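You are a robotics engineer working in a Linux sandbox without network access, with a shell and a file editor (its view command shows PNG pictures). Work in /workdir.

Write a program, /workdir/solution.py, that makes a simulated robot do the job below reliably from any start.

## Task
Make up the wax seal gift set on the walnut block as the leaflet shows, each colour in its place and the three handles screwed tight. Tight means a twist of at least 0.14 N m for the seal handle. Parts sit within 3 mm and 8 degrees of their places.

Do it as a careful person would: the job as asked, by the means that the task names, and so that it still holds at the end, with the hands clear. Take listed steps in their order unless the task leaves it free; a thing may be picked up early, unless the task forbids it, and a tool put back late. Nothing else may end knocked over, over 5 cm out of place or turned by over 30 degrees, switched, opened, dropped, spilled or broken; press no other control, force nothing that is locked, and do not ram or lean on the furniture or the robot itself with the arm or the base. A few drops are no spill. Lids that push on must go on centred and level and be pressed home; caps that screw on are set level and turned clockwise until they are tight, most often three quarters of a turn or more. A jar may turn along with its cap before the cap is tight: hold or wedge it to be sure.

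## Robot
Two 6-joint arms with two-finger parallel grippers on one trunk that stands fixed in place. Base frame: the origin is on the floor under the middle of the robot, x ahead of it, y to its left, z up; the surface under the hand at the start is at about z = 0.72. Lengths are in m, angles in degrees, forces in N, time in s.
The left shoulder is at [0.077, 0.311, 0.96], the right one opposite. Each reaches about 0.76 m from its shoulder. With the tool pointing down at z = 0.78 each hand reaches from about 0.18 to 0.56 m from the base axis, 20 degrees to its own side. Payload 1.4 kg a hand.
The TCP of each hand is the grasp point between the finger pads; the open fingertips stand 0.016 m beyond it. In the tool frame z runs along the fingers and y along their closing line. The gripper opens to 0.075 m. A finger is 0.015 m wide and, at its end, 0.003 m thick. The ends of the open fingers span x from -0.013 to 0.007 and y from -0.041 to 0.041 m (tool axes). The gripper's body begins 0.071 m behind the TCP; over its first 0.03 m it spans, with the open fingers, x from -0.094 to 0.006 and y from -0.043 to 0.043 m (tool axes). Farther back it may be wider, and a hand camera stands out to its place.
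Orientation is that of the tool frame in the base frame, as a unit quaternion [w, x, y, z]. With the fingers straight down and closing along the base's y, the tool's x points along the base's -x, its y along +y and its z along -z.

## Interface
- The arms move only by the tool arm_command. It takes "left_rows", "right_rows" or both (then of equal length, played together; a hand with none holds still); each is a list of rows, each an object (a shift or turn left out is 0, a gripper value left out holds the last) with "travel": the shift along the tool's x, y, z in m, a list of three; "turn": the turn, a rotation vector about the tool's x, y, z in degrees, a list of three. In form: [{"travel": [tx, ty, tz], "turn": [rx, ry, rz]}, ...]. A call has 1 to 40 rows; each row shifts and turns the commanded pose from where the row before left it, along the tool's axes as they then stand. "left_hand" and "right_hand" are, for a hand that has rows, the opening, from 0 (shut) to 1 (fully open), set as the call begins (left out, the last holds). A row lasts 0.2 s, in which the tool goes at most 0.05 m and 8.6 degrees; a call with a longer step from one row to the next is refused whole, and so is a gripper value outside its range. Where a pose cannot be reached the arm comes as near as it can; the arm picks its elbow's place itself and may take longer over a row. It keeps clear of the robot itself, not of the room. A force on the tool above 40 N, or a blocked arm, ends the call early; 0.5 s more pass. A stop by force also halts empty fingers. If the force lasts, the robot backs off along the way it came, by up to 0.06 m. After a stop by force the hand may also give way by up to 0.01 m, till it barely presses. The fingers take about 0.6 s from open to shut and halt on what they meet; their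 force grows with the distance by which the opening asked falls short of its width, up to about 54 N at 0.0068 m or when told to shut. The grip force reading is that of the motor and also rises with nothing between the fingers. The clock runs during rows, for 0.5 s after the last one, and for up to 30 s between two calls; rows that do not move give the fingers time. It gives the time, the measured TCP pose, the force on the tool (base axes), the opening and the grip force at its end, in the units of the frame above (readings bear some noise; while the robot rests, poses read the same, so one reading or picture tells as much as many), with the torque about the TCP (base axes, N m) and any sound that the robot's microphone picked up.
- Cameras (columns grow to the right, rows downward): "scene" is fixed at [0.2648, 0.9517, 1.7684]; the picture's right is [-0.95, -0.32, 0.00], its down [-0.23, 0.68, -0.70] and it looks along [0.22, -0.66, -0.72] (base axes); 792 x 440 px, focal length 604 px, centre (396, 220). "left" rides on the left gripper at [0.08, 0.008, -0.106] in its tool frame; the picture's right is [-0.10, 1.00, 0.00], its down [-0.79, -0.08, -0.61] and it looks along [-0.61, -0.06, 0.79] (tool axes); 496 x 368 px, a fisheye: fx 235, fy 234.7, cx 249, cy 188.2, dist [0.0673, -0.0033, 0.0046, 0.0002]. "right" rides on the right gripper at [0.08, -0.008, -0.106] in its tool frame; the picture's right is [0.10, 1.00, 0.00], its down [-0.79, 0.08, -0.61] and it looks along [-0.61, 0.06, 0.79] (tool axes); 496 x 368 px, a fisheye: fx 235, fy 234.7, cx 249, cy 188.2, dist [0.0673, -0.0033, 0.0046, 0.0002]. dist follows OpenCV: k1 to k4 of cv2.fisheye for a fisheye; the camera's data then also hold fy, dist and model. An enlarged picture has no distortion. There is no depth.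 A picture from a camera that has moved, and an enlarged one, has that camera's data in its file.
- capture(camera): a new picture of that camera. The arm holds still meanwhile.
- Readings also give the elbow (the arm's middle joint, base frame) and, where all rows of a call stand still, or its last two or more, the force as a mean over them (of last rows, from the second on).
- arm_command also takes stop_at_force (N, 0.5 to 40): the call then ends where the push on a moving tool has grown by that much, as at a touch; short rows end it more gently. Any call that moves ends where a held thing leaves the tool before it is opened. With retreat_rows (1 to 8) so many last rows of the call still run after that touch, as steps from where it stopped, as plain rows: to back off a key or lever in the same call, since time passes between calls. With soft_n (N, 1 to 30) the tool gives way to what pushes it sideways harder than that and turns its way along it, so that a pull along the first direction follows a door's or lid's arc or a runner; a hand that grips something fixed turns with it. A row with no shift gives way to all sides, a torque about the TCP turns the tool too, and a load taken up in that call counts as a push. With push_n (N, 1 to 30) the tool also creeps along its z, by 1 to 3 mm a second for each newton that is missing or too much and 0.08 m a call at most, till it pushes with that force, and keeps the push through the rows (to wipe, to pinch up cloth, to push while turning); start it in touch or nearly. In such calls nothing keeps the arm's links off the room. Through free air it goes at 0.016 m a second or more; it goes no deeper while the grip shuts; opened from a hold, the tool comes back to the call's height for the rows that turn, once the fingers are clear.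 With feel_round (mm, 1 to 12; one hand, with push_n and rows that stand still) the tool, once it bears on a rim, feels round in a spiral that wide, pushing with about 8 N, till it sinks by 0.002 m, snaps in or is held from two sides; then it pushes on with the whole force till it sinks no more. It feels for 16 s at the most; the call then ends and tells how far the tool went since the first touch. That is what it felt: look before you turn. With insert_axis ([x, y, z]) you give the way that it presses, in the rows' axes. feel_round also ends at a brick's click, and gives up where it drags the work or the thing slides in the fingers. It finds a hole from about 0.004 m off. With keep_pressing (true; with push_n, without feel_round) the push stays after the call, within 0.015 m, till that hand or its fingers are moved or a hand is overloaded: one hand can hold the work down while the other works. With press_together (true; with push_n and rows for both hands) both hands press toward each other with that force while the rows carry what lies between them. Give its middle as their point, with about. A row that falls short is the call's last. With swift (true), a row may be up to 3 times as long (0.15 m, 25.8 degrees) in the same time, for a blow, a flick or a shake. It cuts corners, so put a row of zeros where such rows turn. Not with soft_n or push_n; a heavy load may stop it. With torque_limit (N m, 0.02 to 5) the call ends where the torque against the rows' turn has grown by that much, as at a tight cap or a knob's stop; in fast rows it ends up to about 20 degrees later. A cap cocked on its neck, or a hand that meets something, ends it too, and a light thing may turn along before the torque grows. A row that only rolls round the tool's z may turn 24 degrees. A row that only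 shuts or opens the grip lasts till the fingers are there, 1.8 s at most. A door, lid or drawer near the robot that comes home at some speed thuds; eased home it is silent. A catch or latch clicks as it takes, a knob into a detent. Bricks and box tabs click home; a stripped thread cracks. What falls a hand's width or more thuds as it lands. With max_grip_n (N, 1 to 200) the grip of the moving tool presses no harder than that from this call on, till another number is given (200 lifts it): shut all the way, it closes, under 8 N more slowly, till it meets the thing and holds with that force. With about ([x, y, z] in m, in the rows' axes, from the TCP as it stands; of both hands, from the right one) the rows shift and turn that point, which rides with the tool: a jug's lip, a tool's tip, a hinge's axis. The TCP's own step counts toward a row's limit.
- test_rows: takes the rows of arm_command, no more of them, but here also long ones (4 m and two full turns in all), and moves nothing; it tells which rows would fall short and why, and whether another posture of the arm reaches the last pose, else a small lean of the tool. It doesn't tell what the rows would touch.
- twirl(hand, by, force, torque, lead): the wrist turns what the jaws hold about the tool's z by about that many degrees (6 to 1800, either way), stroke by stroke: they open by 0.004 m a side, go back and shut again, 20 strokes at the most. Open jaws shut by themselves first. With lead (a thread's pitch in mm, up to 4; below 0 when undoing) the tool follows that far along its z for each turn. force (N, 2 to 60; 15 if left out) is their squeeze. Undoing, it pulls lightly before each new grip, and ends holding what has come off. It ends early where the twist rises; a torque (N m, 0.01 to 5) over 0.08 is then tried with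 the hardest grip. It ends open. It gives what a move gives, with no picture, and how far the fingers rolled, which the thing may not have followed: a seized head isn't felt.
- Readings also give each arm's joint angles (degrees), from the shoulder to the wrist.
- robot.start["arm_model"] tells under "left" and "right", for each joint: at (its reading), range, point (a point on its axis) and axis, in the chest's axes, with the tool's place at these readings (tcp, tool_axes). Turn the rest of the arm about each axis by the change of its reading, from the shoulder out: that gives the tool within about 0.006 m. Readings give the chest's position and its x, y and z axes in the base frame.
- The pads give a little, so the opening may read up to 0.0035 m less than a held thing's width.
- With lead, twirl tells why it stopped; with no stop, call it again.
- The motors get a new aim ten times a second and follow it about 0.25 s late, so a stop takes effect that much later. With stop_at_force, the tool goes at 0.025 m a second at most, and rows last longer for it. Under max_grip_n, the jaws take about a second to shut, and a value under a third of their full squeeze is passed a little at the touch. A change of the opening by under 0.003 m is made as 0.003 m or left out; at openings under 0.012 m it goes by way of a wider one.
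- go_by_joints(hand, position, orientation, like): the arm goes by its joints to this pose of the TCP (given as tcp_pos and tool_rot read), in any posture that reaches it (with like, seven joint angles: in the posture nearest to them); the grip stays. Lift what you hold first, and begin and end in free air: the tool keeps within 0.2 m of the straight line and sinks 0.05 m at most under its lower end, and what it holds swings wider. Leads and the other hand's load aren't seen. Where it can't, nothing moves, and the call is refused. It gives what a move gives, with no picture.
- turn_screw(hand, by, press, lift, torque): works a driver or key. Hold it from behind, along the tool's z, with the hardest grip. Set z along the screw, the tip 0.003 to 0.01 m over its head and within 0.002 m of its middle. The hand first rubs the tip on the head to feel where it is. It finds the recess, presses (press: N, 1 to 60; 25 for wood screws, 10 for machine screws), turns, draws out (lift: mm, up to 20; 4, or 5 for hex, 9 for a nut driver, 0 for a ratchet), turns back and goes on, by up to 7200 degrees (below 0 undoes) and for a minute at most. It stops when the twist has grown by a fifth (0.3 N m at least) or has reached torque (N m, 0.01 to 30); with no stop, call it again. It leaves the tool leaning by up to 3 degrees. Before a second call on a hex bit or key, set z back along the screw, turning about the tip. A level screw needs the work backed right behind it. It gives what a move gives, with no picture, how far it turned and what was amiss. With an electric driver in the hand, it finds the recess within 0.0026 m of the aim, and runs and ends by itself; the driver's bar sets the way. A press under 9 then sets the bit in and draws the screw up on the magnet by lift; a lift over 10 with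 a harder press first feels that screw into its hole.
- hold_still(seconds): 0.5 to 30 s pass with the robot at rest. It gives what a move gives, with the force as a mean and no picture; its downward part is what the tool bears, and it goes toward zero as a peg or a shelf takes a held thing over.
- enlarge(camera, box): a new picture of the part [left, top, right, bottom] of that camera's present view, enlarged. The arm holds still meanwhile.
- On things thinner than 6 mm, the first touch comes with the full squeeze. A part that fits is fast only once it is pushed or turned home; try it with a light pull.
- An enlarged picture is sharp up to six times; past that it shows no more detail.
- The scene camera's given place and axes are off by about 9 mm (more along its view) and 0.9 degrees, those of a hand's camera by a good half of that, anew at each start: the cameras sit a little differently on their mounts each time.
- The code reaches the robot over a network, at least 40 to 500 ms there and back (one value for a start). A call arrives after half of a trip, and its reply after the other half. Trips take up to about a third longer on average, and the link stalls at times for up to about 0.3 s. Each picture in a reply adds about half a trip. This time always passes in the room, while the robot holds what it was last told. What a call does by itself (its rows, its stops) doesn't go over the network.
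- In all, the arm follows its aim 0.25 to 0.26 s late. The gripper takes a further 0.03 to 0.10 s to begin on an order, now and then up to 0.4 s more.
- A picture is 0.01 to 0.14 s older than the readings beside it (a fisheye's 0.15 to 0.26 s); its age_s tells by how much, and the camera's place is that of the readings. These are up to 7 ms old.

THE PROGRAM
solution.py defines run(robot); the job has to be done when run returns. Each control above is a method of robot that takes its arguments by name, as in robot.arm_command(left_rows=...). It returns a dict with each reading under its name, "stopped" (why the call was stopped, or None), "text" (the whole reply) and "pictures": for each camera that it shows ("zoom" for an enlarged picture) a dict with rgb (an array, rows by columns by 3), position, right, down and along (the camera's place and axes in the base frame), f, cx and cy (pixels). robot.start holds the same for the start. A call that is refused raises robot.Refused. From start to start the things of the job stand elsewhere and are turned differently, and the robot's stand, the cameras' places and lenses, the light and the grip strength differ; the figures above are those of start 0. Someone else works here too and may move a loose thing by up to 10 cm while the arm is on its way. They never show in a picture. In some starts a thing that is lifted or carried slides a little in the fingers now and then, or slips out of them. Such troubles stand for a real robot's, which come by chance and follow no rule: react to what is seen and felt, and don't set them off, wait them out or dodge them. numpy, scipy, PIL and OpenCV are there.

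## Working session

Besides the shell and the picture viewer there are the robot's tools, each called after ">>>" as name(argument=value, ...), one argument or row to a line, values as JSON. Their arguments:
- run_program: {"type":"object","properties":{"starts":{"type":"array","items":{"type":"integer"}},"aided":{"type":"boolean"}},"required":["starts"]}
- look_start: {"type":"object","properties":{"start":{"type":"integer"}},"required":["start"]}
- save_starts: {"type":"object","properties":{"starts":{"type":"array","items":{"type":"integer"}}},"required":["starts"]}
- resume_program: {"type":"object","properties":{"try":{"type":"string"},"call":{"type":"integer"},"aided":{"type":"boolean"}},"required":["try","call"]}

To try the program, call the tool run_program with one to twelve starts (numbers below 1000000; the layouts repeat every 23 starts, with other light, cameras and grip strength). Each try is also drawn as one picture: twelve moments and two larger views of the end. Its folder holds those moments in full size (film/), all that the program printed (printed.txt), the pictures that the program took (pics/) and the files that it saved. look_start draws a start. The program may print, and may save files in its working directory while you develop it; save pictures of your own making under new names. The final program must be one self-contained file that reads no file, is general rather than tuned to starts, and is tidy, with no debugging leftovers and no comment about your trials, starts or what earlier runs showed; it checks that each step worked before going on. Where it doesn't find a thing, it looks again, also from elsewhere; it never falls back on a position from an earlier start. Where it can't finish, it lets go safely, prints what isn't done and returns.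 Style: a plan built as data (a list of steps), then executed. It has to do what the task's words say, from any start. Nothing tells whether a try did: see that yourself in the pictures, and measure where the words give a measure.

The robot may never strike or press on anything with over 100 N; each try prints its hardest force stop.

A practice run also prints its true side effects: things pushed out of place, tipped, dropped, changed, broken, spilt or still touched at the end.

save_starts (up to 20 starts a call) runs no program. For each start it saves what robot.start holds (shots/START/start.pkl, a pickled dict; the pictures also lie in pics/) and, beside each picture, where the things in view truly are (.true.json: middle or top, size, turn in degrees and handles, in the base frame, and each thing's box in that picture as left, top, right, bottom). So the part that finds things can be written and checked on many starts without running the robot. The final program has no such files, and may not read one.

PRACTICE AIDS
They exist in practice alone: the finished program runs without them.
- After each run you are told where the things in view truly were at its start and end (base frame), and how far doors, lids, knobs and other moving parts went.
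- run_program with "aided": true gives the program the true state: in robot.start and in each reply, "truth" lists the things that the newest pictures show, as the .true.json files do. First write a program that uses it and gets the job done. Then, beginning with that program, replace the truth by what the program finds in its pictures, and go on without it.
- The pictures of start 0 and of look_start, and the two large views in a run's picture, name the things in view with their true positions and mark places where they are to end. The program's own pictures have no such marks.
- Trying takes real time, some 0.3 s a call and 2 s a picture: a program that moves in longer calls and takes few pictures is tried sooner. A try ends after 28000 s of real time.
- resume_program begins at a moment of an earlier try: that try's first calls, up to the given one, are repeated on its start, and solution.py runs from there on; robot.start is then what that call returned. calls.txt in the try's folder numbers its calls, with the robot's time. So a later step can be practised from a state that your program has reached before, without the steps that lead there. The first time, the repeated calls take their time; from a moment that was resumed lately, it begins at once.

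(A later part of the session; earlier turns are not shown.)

```bash
cd /workdir/dev && cat job.py see.py things.py
```

```text
# ---------------------------------------------------------------- the job

Step = namedtuple("Step", "aim action arguments", defaults=[()])

STICKS = {"red stick": "slot 1", "green stick": "slot 2", "blue stick": "slot 3", "purple stick": "slot 4"}
LIGHT = {"tea light": "round pocket"}
DIES = {f"{shape} die": f"{shape} pocket" for shape in ("square", "hexagonal", "triangular")}
SEALS = {"teal handle": "square die", "pink handle": "hexagonal die", "yellow handle": "triangular die"}

PLAN = [
    Step("the block found", Bench.find_block),
    Step("the table looked over", Bench.survey),
    *[Step(f"the {name} in {slot}", Bench.lay, (name, slot)) for name, slot in STICKS.items()],
    Step("the sticks checked", Bench.check, (*STICKS,)),
    *[Step(f"the {name} in the {pocket}", Bench.lay, (name, pocket)) for name, pocket in {**LIGHT, **DIES}.items()],
    Step("the tea light and the dies checked", Bench.check, (*LIGHT, *DIES)),
    Step("the handles within easy reach", Bench.gather),
    *[Step(f"the {name} tight on the {die}", Bench.screw_on, (name, die)) for name, die in SEALS.items()],
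    Step("the whole set checked", Bench.check, (*PARTS,)),
]
ROUNDS = (8, 12)


def attempt(bench, step):
    try:
        step.action(bench, *step.arguments)
        return True
    except Exception as trouble:
        print(f"Setback on the way to {step.aim}: {trouble}")
        with suppress(Exception):
            bench.recover()
        return False


def run(robot):
    """Always does the first step that is still open; a part that comes loose opens its steps again.

    A step that has failed too often is left for the next round."""
    bench, done, failures = Bench(robot), set(), Counter()
    for limit in ROUNDS:
        while step := next((s for s in (PLAN if PLAN[0] in done else PLAN[:1]) if s not in done and failures[s] < limit), None):
            worked = attempt(bench, step)
            failures[step] += not worked
            done = {s for s in done if bench.upset.isdisjoint(s.arguments)} | ({step} if worked else set())
            bench.upset.clear()
    for hand in bench.hands:
        with suppress(Setback, robot.Refused):
            if hand.anchors:
                bench.park(hand)
    for step in PLAN:
        if step not in done:
            print(f"Not done: {step.aim}")


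# ---------------------------------------------------------------- finding things

NEAREST, CLOSE, LIKELY = 0.02, 0.3, 0.25


@dataclass(eq=False)
class Sighting:
    part: Part
    pose: np.ndarray
    score: float
    distance: float


def middle_of(part, T):
    return apply(T, part.form.shape.middle)


def rivals(a, b):
    """Whether two sightings are accounts of the same thing."""
    reach = 0.55 * (a.part.form.shape.radius + b.part.form.shape.radius)
    return a.part.colour == b.part.colour and length(middle_of(a.part, a.pose) - middle_of(b.part, b.pose)) < reach


def nearest_turn(form, goal, T):
    return max(goal @ form.turns, key=lambda G: (G[:3, :3] * T[:3, :3]).sum())


def attitude(form, up, yaw, middle=(0, 0, 0)):
    """The pose of a part with its middle at a place and one of its directions pointing up."""
    return shift(middle) @ turn(Z * yaw) @ turn(swing(up, Z)) @ shift(-form.shape.middle)


def silhouette(view, things, size=None, corner=0, scale=1):
    mask = np.zeros(size or view.rgb.shape[:2], np.uint8)
    for shape, T in things:
        for solid in shape.solids:
            points = apply(T, solid.corners)
            if ((points - view.eye) @ view.pose[:3, 2]).min() < NEAREST:
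                points = apply(T, spread(*solid.ends, 0.01)[0])
                points = points[(points - view.eye) @ view.pose[:3, 2] > NEAREST]
            if len(points):
                pixels = (view.pixels(points) - corner) * scale
                cv2.fillConvexPoly(mask, cv2.convexHull(np.int32(np.rint(8 * pixels))), 1, shift=3)
    return mask.astype(np.float32)


def grown(mask, pixels):
    disc = cv2.getStructuringElement(cv2.MORPH_ELLIPSE, (2 * int(abs(pixels) + 0.5) + 1,) * 2)
    return (cv2.dilate if pixels > 0 else cv2.erode)(mask, disc)


def search_block(view, middle):
    """The poses near a place at which pale pockets in a green frame match the picture best."""
    step, half, reach = 4, np.array([23, 37]), 85
    pockets, top, border = np.zeros((3, *(2 * half[::-1] + 1)), np.float32)
    for place, outline in POCKETS.values():
        cv2.fillPoly(pockets, [np.int32(8 * ((outline(0) + place) / step + half))], 1, shift=3)
    cv2.fillPoly(top, [np.int32(rectangle(145, 255) / step + half)], 1)
    cv2.polylines(border, [np.int32(rectangle(162, 272) / step + half)], True, 1, 3)
    pattern = np.dstack([pockets / pockets.sum() - (top - pockets) / (top - pockets).sum(), border / border.sum()])
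    signs = np.dstack([view.likeness("pale"), view.likeness("green")])
    grid = np.dstack(np.meshgrid(*[np.arange(-reach, reach + 1) * step * MM] * 2, [0]))
    found = []
    for pitch, yaw in product((-6, -3, 0, 3, 6), range(0, 360, 5)):
        T = turn(view.pose[:3, 0] * pitch, view.eye) @ shift(middle) @ turn(Z * yaw)
        pixels = view.pixels(apply(T, grid))
        score = cv2.matchTemplate(sample(signs, pixels) * view.shows(pixels)[..., None], pattern, cv2.TM_CCORR)
        _, best, _, (i, j) = cv2.minMaxLoc(score)
        found.append((best, T @ shift(grid[j + half[1], i + half[0]])))
    return [T for _, T in sorted(found, key=lambda f: -f[0])[:8]]


def guesses(view, form, spot, evidence, earlier):
    """Poses near a spot at which a part, lying as it did earlier or another way, covers the evidence well."""
    cell, inner, outer = form.shape.radius / 16, 22, 36
    scale, centre = length(spot - view.eye) / view.f / cell, view.pixels(spot)
    pixels = centre + np.dstack(np.meshgrid(*[np.arange(-outer, outer + 1)] * 2)) / scale
    patch = sample(evidence, pixels) * view.shows(pixels, 0)
    sight, tries, kept = unit(spot - view.eye), [], []
    poses = [shift(spot - apply(T, form.shape.middle)) @ T for T in earlier]
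    poses += [attitude(form, up, yaw, spot) for up, yaw in product(form.rests + form.leanings, range(0, 360, form.yaw_step))]
    for i, T in enumerate(poses):
        mask = silhouette(view, [(form.skin, T)], (2 * inner + 1,) * 2, centre - inner / scale, scale)
        _, cover, _, place = cv2.minMaxLoc(cv2.matchTemplate(patch, mask, cv2.TM_CCORR))
        tries.append((cover * (1.05 if i < len(earlier) else form.usual(T) ** 0.5), T, place))
    tries.sort(key=lambda t: -t[0])
    for cover, T, place in tries:
        if len(kept) == form.guesses or (kept and cover < 0.7 * tries[0][0]):
            break
        if all(form.apart(T, other) > 20 for other in kept):
            ray = view.rays(centre + (np.array(place) + inner - outer) / scale)
            kept.append(shift(view.eye + ray * ((spot - view.eye) @ sight) / (ray @ sight) - spot) @ T)
    return kept


def landed(view, part, T):
    """The poses along the line of sight at which a part touches the ground, the nearest to the given one first."""
    sight = unit(middle_of(part, T) - view.eye)
    ahead = FOOTING.landings(apply(T, part.form.shape.surface), sight, np.arange(-80, 80, 0.5) * MM)
    return [shift(sight * d) @ T for d in sorted(ahead, key=abs)] or [T]


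def judge(view, part, T, like, clear, blockers):
    """Fits a part to the picture and rates how well its edges, its colour and its footing agree."""
    form, sight = part.form, middle_of(part, T) - view.eye
    distance, sight = length(sight), unit(sight)
    level = np.ptp(SURFACE.heights[SURFACE.cells(apply(T, form.shape.surface))]) < MM
    tilt = 2 if level and form.lean(T) < 1 else 8
    slack = (3 + 25 * distance * length(sight[:2]) / abs(sight[2])) / abs(sight[2])
    span = max(4.0, 3 * MM * view.f / distance)
    T, edges = fit(view, form.shape, T, [tilt, tilt, 8], 2.5 * np.eye(3) + np.outer(sight, sight) * slack / 2,
                   blockers, view.outline(part.colour), span)
    mask = silhouette(view, [(form.skin, T)])
    beside = grown(mask, span) * (1 - grown(silhouette(view, [(form.shape, T)]), 1)) * (4 if part.colour == "white" else 1)
    covered = (mask * like).sum()
    colour = covered / (covered + (mask * (1 - like) * clear).sum() + (beside * like).sum() + 1)
    whole = min(1, 1.3 * covered / (mask.sum() + 1)) * view.shows(view.pixels(apply(T, form.shape.corners))).mean()
    lacking = landed(view, part, T)[0][:3, 3] - T[:3, 3]
    footing = 0.5 + 0.5 / (1 + (length(lacking) / MM / slack / 2) ** 2)
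    footing *= np.interp(form.lean(T), [4, 10], [1, 0.7 if level else 1]) * np.interp(-sight[2], [0.2, 0.4], [0.3, 1])
    T = shift(lacking * np.interp(distance, [0.12, 0.3], [0.5, 1])) @ T
    return Sighting(part, T, edges * colour * np.sqrt(whole) * footing * form.usual(T), distance)


def colour_map(view, colour, faded):
    """How much each pixel looks like a part of this colour, given what of the fixture lies behind it."""
    like = view.likeness(colour, faded)
    if colour == "green":
        rim = silhouette(view, [(Shape(FRAME), HERE)]) * (1 - silhouette(view, [(Shape(BLOCK), HERE)]))
        return like * (1 - 0.5 * grown(rim, 4))
    if colour == "white":
        return like * (1 - 0.5 * grown(silhouette(view, [(FLOORS, HERE)]), 5))
    if colour == "gold":
        dull = np.clip(6 * (view.tone[..., 2] - 0.3), 0, 1) * (abs(view.tone[..., 1] - 0.35) < 0.3)
        return np.maximum(like, dull * (1 - grown(silhouette(view, [(FIXTURE, HERE)]), 4)))
    return like


def identify(view, parts, spot, like, clear, blockers, earlier):
    """The best account of a patch of colour: one of some parts, as it was seen earlier or in a new pose."""
    def belief(new):
        form = new.part.form
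        known = any(s.part is new.part and s.score > LIKELY and s.distance < CLOSE and form.apart(s.pose, new.pose) < 20
                    for s in earlier)
        return new.score * (1.3 if known and form.is_unclear(new.pose, unit(spot - view.eye)) else 1)

    earlier = [s for s in earlier if s.part in parts and length(middle_of(s.part, s.pose) - spot) < 0.06
               and silhouette(view, [(s.part.form.shape, s.pose)], (1, 1), view.pixels(spot)).any()]
    starts = [(s.part, s.pose) for s in earlier]
    starts += [(part, T) for part in parts
               for guess in guesses(view, part.form, spot, like - (1 - like) * clear, [s.pose for s in earlier if s.part is part])
               for T in landed(view, part, guess)]
    best = None
    while starts:
        new = max((judge(view, part, T, like, clear, blockers) for part, T in starts), key=belief)
        if best and new.score < best.score + 0.02:
            break
        best, starts = new, [(new.part, new.pose @ slide) for slide in new.part.form.slides]
    return best


def detect(view, parts, blockers, earlier):
    """The parts that show in a picture."""
    found, blockers = [], list(blockers)
    taken = grown(silhouette(view, blockers), 2)
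    for colour in dict.fromkeys(part.colour for part in parts):
        vivid, like = (colour_map(view, colour, faded) * (1 - taken) for faded in (False, True))
        left = grown(grown(np.uint8(vivid > 0.6), -3), 3)
        while left.any():
            _, labels, stats, centres = cv2.connectedComponentsWithStats(left)
            blob = 1 + stats[1:, cv2.CC_STAT_AREA].argmax()
            ray = view.rays(centres[blob])
            distance = min(GROUND.landings((view.eye - 8 * MM * Z)[None], ray, np.arange(0.04, 1, MM)), default=1)
            spot, area = view.eye + distance * ray, stats[blob, cv2.CC_STAT_AREA] * (distance / view.f / MM) ** 2
            fitting = [p for p in parts if p.colour == colour and 0.12 * (p.form.shape.radius / MM) ** 2 < area < 4000]
            on_table = -0.34 < spot[0] < 0.3 and abs(spot[1]) < 0.56
            best = on_table and identify(view, fitting, spot, like, 1 - taken, blockers + [(RAISED, HERE)], earlier)
            if best and best.score > 0.15:
                found.append(best)
                blockers.append((best.part.form.shape, best.pose))
                mask = grown(silhouette(view, blockers[-1:]), MM * view.f / distance)
                taken, like = np.maximum(taken, mask), like * (1 - mask)
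                left = grown(grown(left * np.uint8(1 - mask), -3), 3)
            else:
                left[labels == blob] = 0
    return found


def refit(view, part, T, blockers, turns, shifts, pivot=None, starts=(HERE,)):
    """The pose of a part that is known to be about somewhere, and how well it fits."""
    span, blockers = MM * view.f / length(middle_of(part, T) - view.eye), blockers + [(RAISED, HERE)]

    def best_from(poses, spans):
        return max((fit(view, part.form.shape, P, turns, shifts, blockers, view.outline(part.colour), span * mm, T, pivot)
                    for P, mm in product(poses, spans)), key=lambda f: f[1])

    found, _ = best_from([start @ T for start in starts], (1.5, 4))
    return best_from([found @ slide for slide in [HERE, *part.form.slides]], (1, 2.5))


def in_fingers(view, part, T, tool, blockers, firm):
    """The pose of a held part and how well it fits. That it has swung or slid is believed only if that fits better.

    Nor is a firm hold readily taken to have crept on the pads."""
    closing, pads = tool[:3, 1], apply(tool, 10 * MM * Z)
    across, spin = np.outer(closing, closing), np.outer(T[:3, 2], T[:3, 2])
    turns, shifts, pivot = 1.5 * np.eye(3) + 7 * (across + spin), 3 * np.eye(3) - 2 * across, apply(inv(T), pads)
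    kept = refit(view, part, T, blockers, turns, shifts, pivot)
    if firm:
        unmoved = refit(view, part, T, blockers, turns, 0.15 * np.eye(3) + 0.3 * across, pivot)
        kept = unmoved if unmoved[1] > kept[1] - 0.09 else kept
    if kept[1] > 0.55:
        return kept
    slides = [shift(tool[:3, :3] @ [x * MM, 0, z * MM]) @ turn(closing * swung, pads)
              for x, z in ((0, 0), (7, 0), (-7, 0), (0, 6)) for swung in (0, 15, -15)]
    slid = refit(view, part, T, blockers, turns, shifts, pivot, slides)
    return slid if slid[1] > kept[1] + 0.12 else kept


def astray(view, form, T, goal):
    """How far the corners of a part seem from their places at the most; depth, which shows less well, counts less."""
    corners = apply(T, form.shape.corners)
    off, sight = corners - apply(nearest_turn(form, goal, T), form.shape.corners), unit(corners - view.eye)
    return length(off - 0.5 * sight * (off * sight).sum(1, keepdims=True)).max()


class Landmarks:
    """The edges that a picture should show of the fixture and of the parts that are in their places."""
    middle = np.zeros(3)

    def __init__(self, view, fixture, placed, blockers, gap):
        found, fixture = [], (fixture, HERE)
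        for thing in [fixture, *placed]:
            shape, T = thing
            points, along, outline = shape.edges(apply(inv(T), view.eye), gap)
            points, along = apply(T, points), along @ T[:3, :3].T
            keep = view.shows(view.pixels(points)) & ((points[:, 2] > 0.5 * MM) | (thing is fixture))
            keep[keep] = ~view.hidden(points[keep], blockers + [other for other in placed if other is not thing])
            found.append((points[keep], along[keep], outline[keep] & (thing is fixture)))
        self.found = [np.concatenate(x) for x in zip(*found)]

    def edges(self, eye, gap):
        return self.found


def localise(view, tool, point, placed, blockers):
    """The tool's pose as the set in a picture tells it, and how much of the block's top (0 to 1) bears that out."""
    top = ring(np.array(list(product(range(-70, 71, 10), range(-125, 126, 10)))), 0) * MM
    shown = (view.shows(view.pixels(top)) & ~view.hidden(top, blockers)).mean()
    if shown < 0.08:
        return tool, 0.0
    span, pale = MM * view.f / length(point - view.eye), view.likeness("pale")
    marks = Landmarks(view, FIXTURE, placed, blockers, 5 * MM / span)

    def best_from(*starts):
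        return max((fit(view, marks, shift(view.pose[:3, :2] @ [x, y] * MM), 0.8, 3, [], pale, max(3, span * mm), HERE, tool[:3, 3])
                    for x, y, mm in starts), key=lambda f: f[1])

    T, score = best_from((0, 0, 1.5), (0, 0, 4), *ring(polygon(6, 4), 2))
    if score < 0.36:
        farther = best_from(*ring(polygon(9, 9), 2), *ring(polygon(15, 15), 2))
        T, score = farther if farther[1] > score + 0.05 else (T, score)
    return inv(T) @ tool, shown * (score > 0.3)


def orient(view, tool, point, placed, blockers):
    """The tool's pose as the board's edges tell it, or None. As they leave much open, it comes with a covariance (mm, degrees)."""
    span, cork = MM * view.f / length(point - view.eye), view.likeness("cork")
    marks = Landmarks(view, BARE, placed, blockers, MM)
    starts = [(0, 0, 2), (0, 0, 5), *ring(polygon(6, 5), 2.5), *ring(polygon(10, 11), 2.5)]
    T, score = max((fit(view, marks, shift(view.pose[:3, :2] @ [x, y] * MM), 0.7, 5, [], cork, max(3, span * mm), HERE, tool[:3, 3])
                    for x, y, mm in starts), key=lambda f: f[1] - 0.01 * length(apply(f[0], point) - point) / MM)
    if score < 0.45 or not (found := edge_marks(view, marks, T, cork, [], 2)):
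        return None
    points, pull, place, weight = found
    J = np.c_[unit(pull), np.radians(np.cross(points - tool[:3, 3], unit(pull))) / MM] / 1.3
    return inv(T) @ tool, inv(J.T @ (J * met(place, weight)[:, None]) + 1e-4 * np.eye(6))


# ---------------------------------------------------------------- the kit
# Sizes are in mm. Places are given in the block's frame: from the middle of its top, x from the lettering to
# the far edge, z up.

TABLE, POCKET_DEPTH = -28 * MM, 6.8 * MM
POCKETS = {
    "slot 1": ((0, 105), lambda e: rectangle(91.7 + 2 * e, 14.2 + 2 * e)),
    "slot 2": ((0, 75), lambda e: rectangle(91.7 + 2 * e, 14.2 + 2 * e)),
    "slot 3": ((0, 45), lambda e: rectangle(91.7 + 2 * e, 14.2 + 2 * e)),
    "slot 4": ((0, 15), lambda e: rectangle(91.7 + 2 * e, 14.2 + 2 * e)),
    "round pocket": ((-36, -98), lambda e: polygon(16, 19.8 + e)),
    "triangular pocket": ((-32, -40), lambda e: polygon(3, 10.5 + e, 180)),
    "hexagonal pocket": ((36, -100), lambda e: polygon(6, 14 + e)),
    "square pocket": ((36, -40), lambda e: polygon(4, 12.5 + e)),
}
BOARD, PEG_STRIP = box((-120, -370, -28), (120, 370, -19), 1), box((20, -355, -19), (70, -175, -13), 0.6)
FRAME, BLOCK = box((-89.8, -144.8, -19), (89.8, 144.8, -10.3)), box((-75, -130, -10), (75, 130, 0))
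PEGS = [prism(polygon(8, 3) + (45, y), -13, -4) for y in (-200, -265, -330)]


class Fixture(Shape):
    """The block in its frame on the board. Of the pockets, the rims show and a part of the pale floors.

    These floors count as its outlines; without pockets, the cork board's own outline does."""

    def __init__(self, pockets):
        super().__init__(BOARD, PEG_STRIP, FRAME, BLOCK, *PEGS)
        self.feet = [ring(rectangle(151.5, 261.5), -10.3) * MM, ring(rectangle(178, 287.5), -19) * MM]
        self.rings = [[ring(outline(e) + middle, z) * MM for e, z in ((0, -6.6), (0, -1), (0.75, 0))]
                      for middle, outline in pockets]

    def edges(self, eye, gap):
        def sides(loop):
            return unit(np.roll(loop, -1, 0) - loop)

        def depth_inside(points, loop):
            seen = eye + (points - eye) * (loop[0, 2] - eye[2]) / (points[:, 2:] - eye[2])
            return ((seen[:, None] - loop) * np.cross(Z, sides(loop))).sum(-1).min(1)

        points, along, outline = super().edges(eye, gap)
        found = [(points, along, outline & (not self.rings))]
        for loop in self.feet:
            points, i = spread(loop, np.roll(loop, -1, 0), 3 * gap)
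            keep = RAISED.entry(eye, points) > 0.99
            found.append((points[keep], sides(loop)[i][keep], np.zeros(keep.sum(), bool)))
        for loops in self.rings:
            for loop in loops:
                points, i = spread(loop, np.roll(loop, -1, 0), gap)
                inside = [depth_inside(points, other) for other in loops if other is not loop]
                pale = np.min(inside, 0) > 0
                keep = pale | ((loop is loops[2]) & (inside[0] < -3 * MM))
                found.append((points[keep], -sides(loop)[i][keep], pale[keep]))
        return [np.concatenate(x) for x in zip(*found)]


class Relief:
    """The heights of what is on the table, on a grid of millimetres."""
    HALF = np.array([420, 640])

    def __init__(self, things=(), heights=None):
        self.heights = np.full(2 * self.HALF, TABLE, np.float32) if heights is None else heights.copy()
        for shape, T in things:
            for solid in shape.solids:
                corners = self.cells(apply(T, solid.corners))
                i, j = np.mgrid[tuple(slice(c.min(), c.max() + 1) for c in corners)]
                planes = solid.planes @ inv(T)
                side = (np.dstack([i, j]) - self.HALF) * MM @ planes[:, :2].T + planes[:, 3]
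                level = -side / np.where(abs(planes[:, 2]) < 1e-6, 1e-6, planes[:, 2])
                top, bottom = level[..., planes[:, 2] > -1e-6].min(-1), level[..., planes[:, 2] <= -1e-6].max(-1)
                self.heights[i, j] = np.maximum(self.heights[i, j], np.where(top > bottom, top, TABLE))

    def cells(self, points):
        return tuple(np.clip(np.rint(points[..., k] / MM).astype(int) + n, 0, 2 * n - 1) for k, n in enumerate(self.HALF))

    def pocketed(self):
        heights = self.heights.copy()
        for middle, outline in POCKETS.values():
            cv2.fillConvexPoly(heights, np.int32(np.rint(outline(0) + middle + self.HALF))[:, ::-1], -POCKET_DEPTH)
        return Relief(heights=heights)

    def widened(self, mm):
        return Relief(heights=(cv2.dilate if mm > 0 else cv2.erode)(self.heights, np.ones((2 * abs(mm) + 1,) * 2)))

    def gap(self, points):
        return points[..., 2] - self.heights[self.cells(points)]

    def landings(self, points, direction, ahead):
        """The distances ahead at which points that go in a direction touch down."""
        down = self.gap(points + ahead[:, None, None] * direction).min(1) <= 0
        return ahead[1:][down[1:] & ~down[:-1]]


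FIXTURE, BARE, RAISED, HERE = Fixture(POCKETS.values()), Fixture([]), Shape(BOARD, FRAME, BLOCK), np.eye(4)
FLOORS = Shape(*[prism(outline(-1) + middle, -4, -3) for middle, outline in POCKETS.values()])
GROUND = Relief([(FIXTURE, HERE)])
SURFACE = GROUND.pocketed()
FOOTING = SURFACE.widened(-4)


def tilted(tilt, headings):
    return [(turn(Z * heading) @ turn(Y * tilt))[:3, 2] for heading in headings]


def spins(count, axis=Z, about=(0, 0, 0)):
    return np.array([turn(axis * 360 * i / count, about) for i in range(count)])


# Where a part may be pinched. The place is a frame on the part with the pads closing along y and the tool coming
# down z, leaning by one of the angles. The fingertips go this deep below it; None puts the pads' middle on it.
# The pads may also meet the part askew by one of the skews; it then rolls into line with them.
Pinch = namedtuple("Pinch", "place width gap angles depth skews cost")


class Form:
    """A kind of part. rests and leanings are its directions that point up when it lies level or against something,
    turns are those that leave it as it was, slides those that leave most of its edges in line, and from its tips
    it falls back by itself when it is let go. views tells how ill it is judged, by the sight's angle to the vertical.
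    Along scooping, in mm, a slanting fingertip goes toward it on the ground. Pressed on a rim, it skids away from
    the wrist, which gives way."""
    tips, slides, stable, play, scooping, skid = [], [], 1, 2.5 * MM, [-2], 0
    views = [0, 25, 66, 81], [1.5, 0, 0, 2.5]

    def lean(self, T):
        return min(angle(T[2, :3], up) for up in self.rests)

    def usual(self, T):
        return np.interp(T[2, :3] @ self.rests[0], [-0.9, -0.1, 1], [0.55, 0.88, 1])

    def is_unclear(self, T, sight):
        """Whether a view hardly shows which way round the part lies."""
        return False

    def as_felt(self, hold, width):
        """The hold that agrees with the width between the fingers."""
        return hold

    def apart(self, A, B):
        """The angle between two poses."""
        traces = (A[:3, :3].T @ B[:3, :3] * self.turns[:, :3, :3]).sum((1, 2))
        return np.degrees(np.arccos(np.clip((traces.max() - 1) / 2, -1, 1)))


class Stick(Form):
    shape = skin = Shape(prism(rectangle(90, 13), 0, 15, rounding=1.4))
    rests, leanings, yaw_step, guesses = [Z, Y], [unit(Z + Y), unit(Z - Y)], 6, 4
    turns = (spins(2)[:, None] @ spins(2, X, shape.middle)).reshape(-1, 4, 4)
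    tips, stable, squeeze = [30 * X, -30 * X], 2, 20
    slides = [shift(11 * MM * X), shift(-11 * MM * X)]
    views = [0, 25, 54, 63, 81], [1.5, 0, 0, 1.5, 3.5]
    pinches = [Pinch(shift([x * MM, 0, 7.5 * MM]) @ turn(X * roll) @ shift(Z * height / 2 * MM), width, 7,
                     range(-45, 61, 15), depth, skews, abs(x) / 50 + cost)
               for x in (-24, 0, 24) for roll, width, height, depth, skews, cost in (
                   (0, 13, 15, 7, [12], 0), (0, 13, 15, 4.5, [12], 1.25), (0, 13, 15, 11, [24, 33], 3),
                   (90, 15, 13, 6, [12], 0.5), (90, 15, 13, 3.5, [12], 1.75), (90, 15, 13, 8.5, [24, 33], 3))]

    def as_felt(self, hold, width):
        return hold if (abs(hold[1, 1]) > 0.7) == (width < 14 * MM) else turn(X * 90, self.shape.middle) @ hold


class TeaLight(Form):
    shape, skin = Shape(lathe((0, 18.55), (15.8, 18.55))), Shape(lathe((15.3, 18.55), (15.8, 18.55)))
    rests, leanings, yaw_step, guesses = [Z], tilted(22, [0]), 45, 5
    turns, squeeze = spins(36), 10
    pinches = [Pinch(shift(16 * MM * Z), 38, 8, range(-30, 51, 10), 8, [], 0)]


class Die(Form):
    yaw_step, guesses, squeeze, stable, tips = 12, 10, 40, 2, [30 * X, -30 * X, 30 * Y, -30 * Y]

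    def __init__(self, sides, inner, phase=0):
        stud = lathe((16, 3.95), (23.5, 3.95), (25, 2.95), sides=20)
        self.shape = self.skin = Shape(prism(polygon(sides, inner, phase), 0, 16, rounding=0.3), stud)
        headings = np.linspace(0, 360 / sides, 12 // sides, endpoint=False)
        self.rests = [Z] + tilted(90, [phase + 180])
        self.leanings = tilted(21, headings) + tilted(42, headings) + tilted(150, headings[::2])
        self.turns = spins(sides)
        by_stud = [Pinch(shift(25 * MM * Z) @ turn(Z * spin), 7.9, 4.5, range(-60, 101, 10), 8, [], 0)
                   for spin in range(0, 360 // sides, 15)]
        edge = turn(Z * (phase + 180)) @ shift(np.array([inner * (2 if sides == 3 else 1), 0, 8]) * MM) @ turn(Y * 90)
        by_faces = [Pinch(edge @ turn(Z * spin), 16, 6, range(-45, 46, 15), 13 if sides == 3 else 6.5, [12, 24], 1)
                    for spin in (90, -90)]
        by_sides = [Pinch(shift(8 * MM * Z) @ turn(X * flip) @ shift(8 * MM * Z) @ turn(Z * (phase + spin)),
                          inner * (3 if sides == 3 else 2), 6, range(-45, 61, 15), 10, [], 2)
                    for flip in (0, 180) for spin in (90, -90)]
        self.pinches = by_stud + by_faces + by_sides

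    def is_unclear(self, T, sight):
        return abs(T[2, 2]) < 0.5 and abs(T[:3, 2] @ sight) > 0.57


class Handle(Form):
    shape = Shape(lathe((0, 7.9), (12, 7.9)), lathe((12, 7.9), (16.5, 9.4), (26, 6.9)),
                  lathe((26, 6.9), (50, 13.45), (66, 13.45), (70, 11.3), (75, 5.9)))
    skin = Shape(*shape.solids[1:])
    rests, leanings, yaw_step, guesses = tilted(83, [0]) + [Z], tilted(105, [0]), 10, 5
    turns, tips, squeeze, play, scooping = spins(60), [18 * Y, -18 * Y], 40, 4 * MM, range(-6, 5, 2)
    views, skid = ([9, 15, 25, 66, 81], [8, 1, 0, 0, 2.5]), 5 * MM
    pinches = [Pinch(shift(58 * MM * Z), 27, 11, [*range(-150, -29, 15), *range(15, 151, 9)], None, [], 0)]
    pinches += [Pinch(shift(55 * MM * Z) @ turn(Y * 90) @ turn(Z * spin), 27, 6, range(-45, 46, 9), depth, [], cost)
                for depth, cost in ((6, 3), (1, 4.5), (-2, 7)) for spin in (0, 180)]


Part = namedtuple("Part", "name colour form")
STICK, HANDLE = Stick(), Handle()
PARTS = {part.name: part for part in [
    Part("red stick", "red", STICK), Part("green stick", "green", STICK),
    Part("blue stick", "blue", STICK), Part("purple stick", "purple", STICK),
    Part("tea light", "white", TeaLight()),
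    Part("pink handle", "pink", HANDLE), Part("teal handle", "teal", HANDLE), Part("yellow handle", "gold", HANDLE),
    Part("triangular die", "gold", Die(3, 10, 180)), Part("square die", "gold", Die(4, 12)),
    Part("hexagonal die", "gold", Die(6, 13.5)),
]}
```

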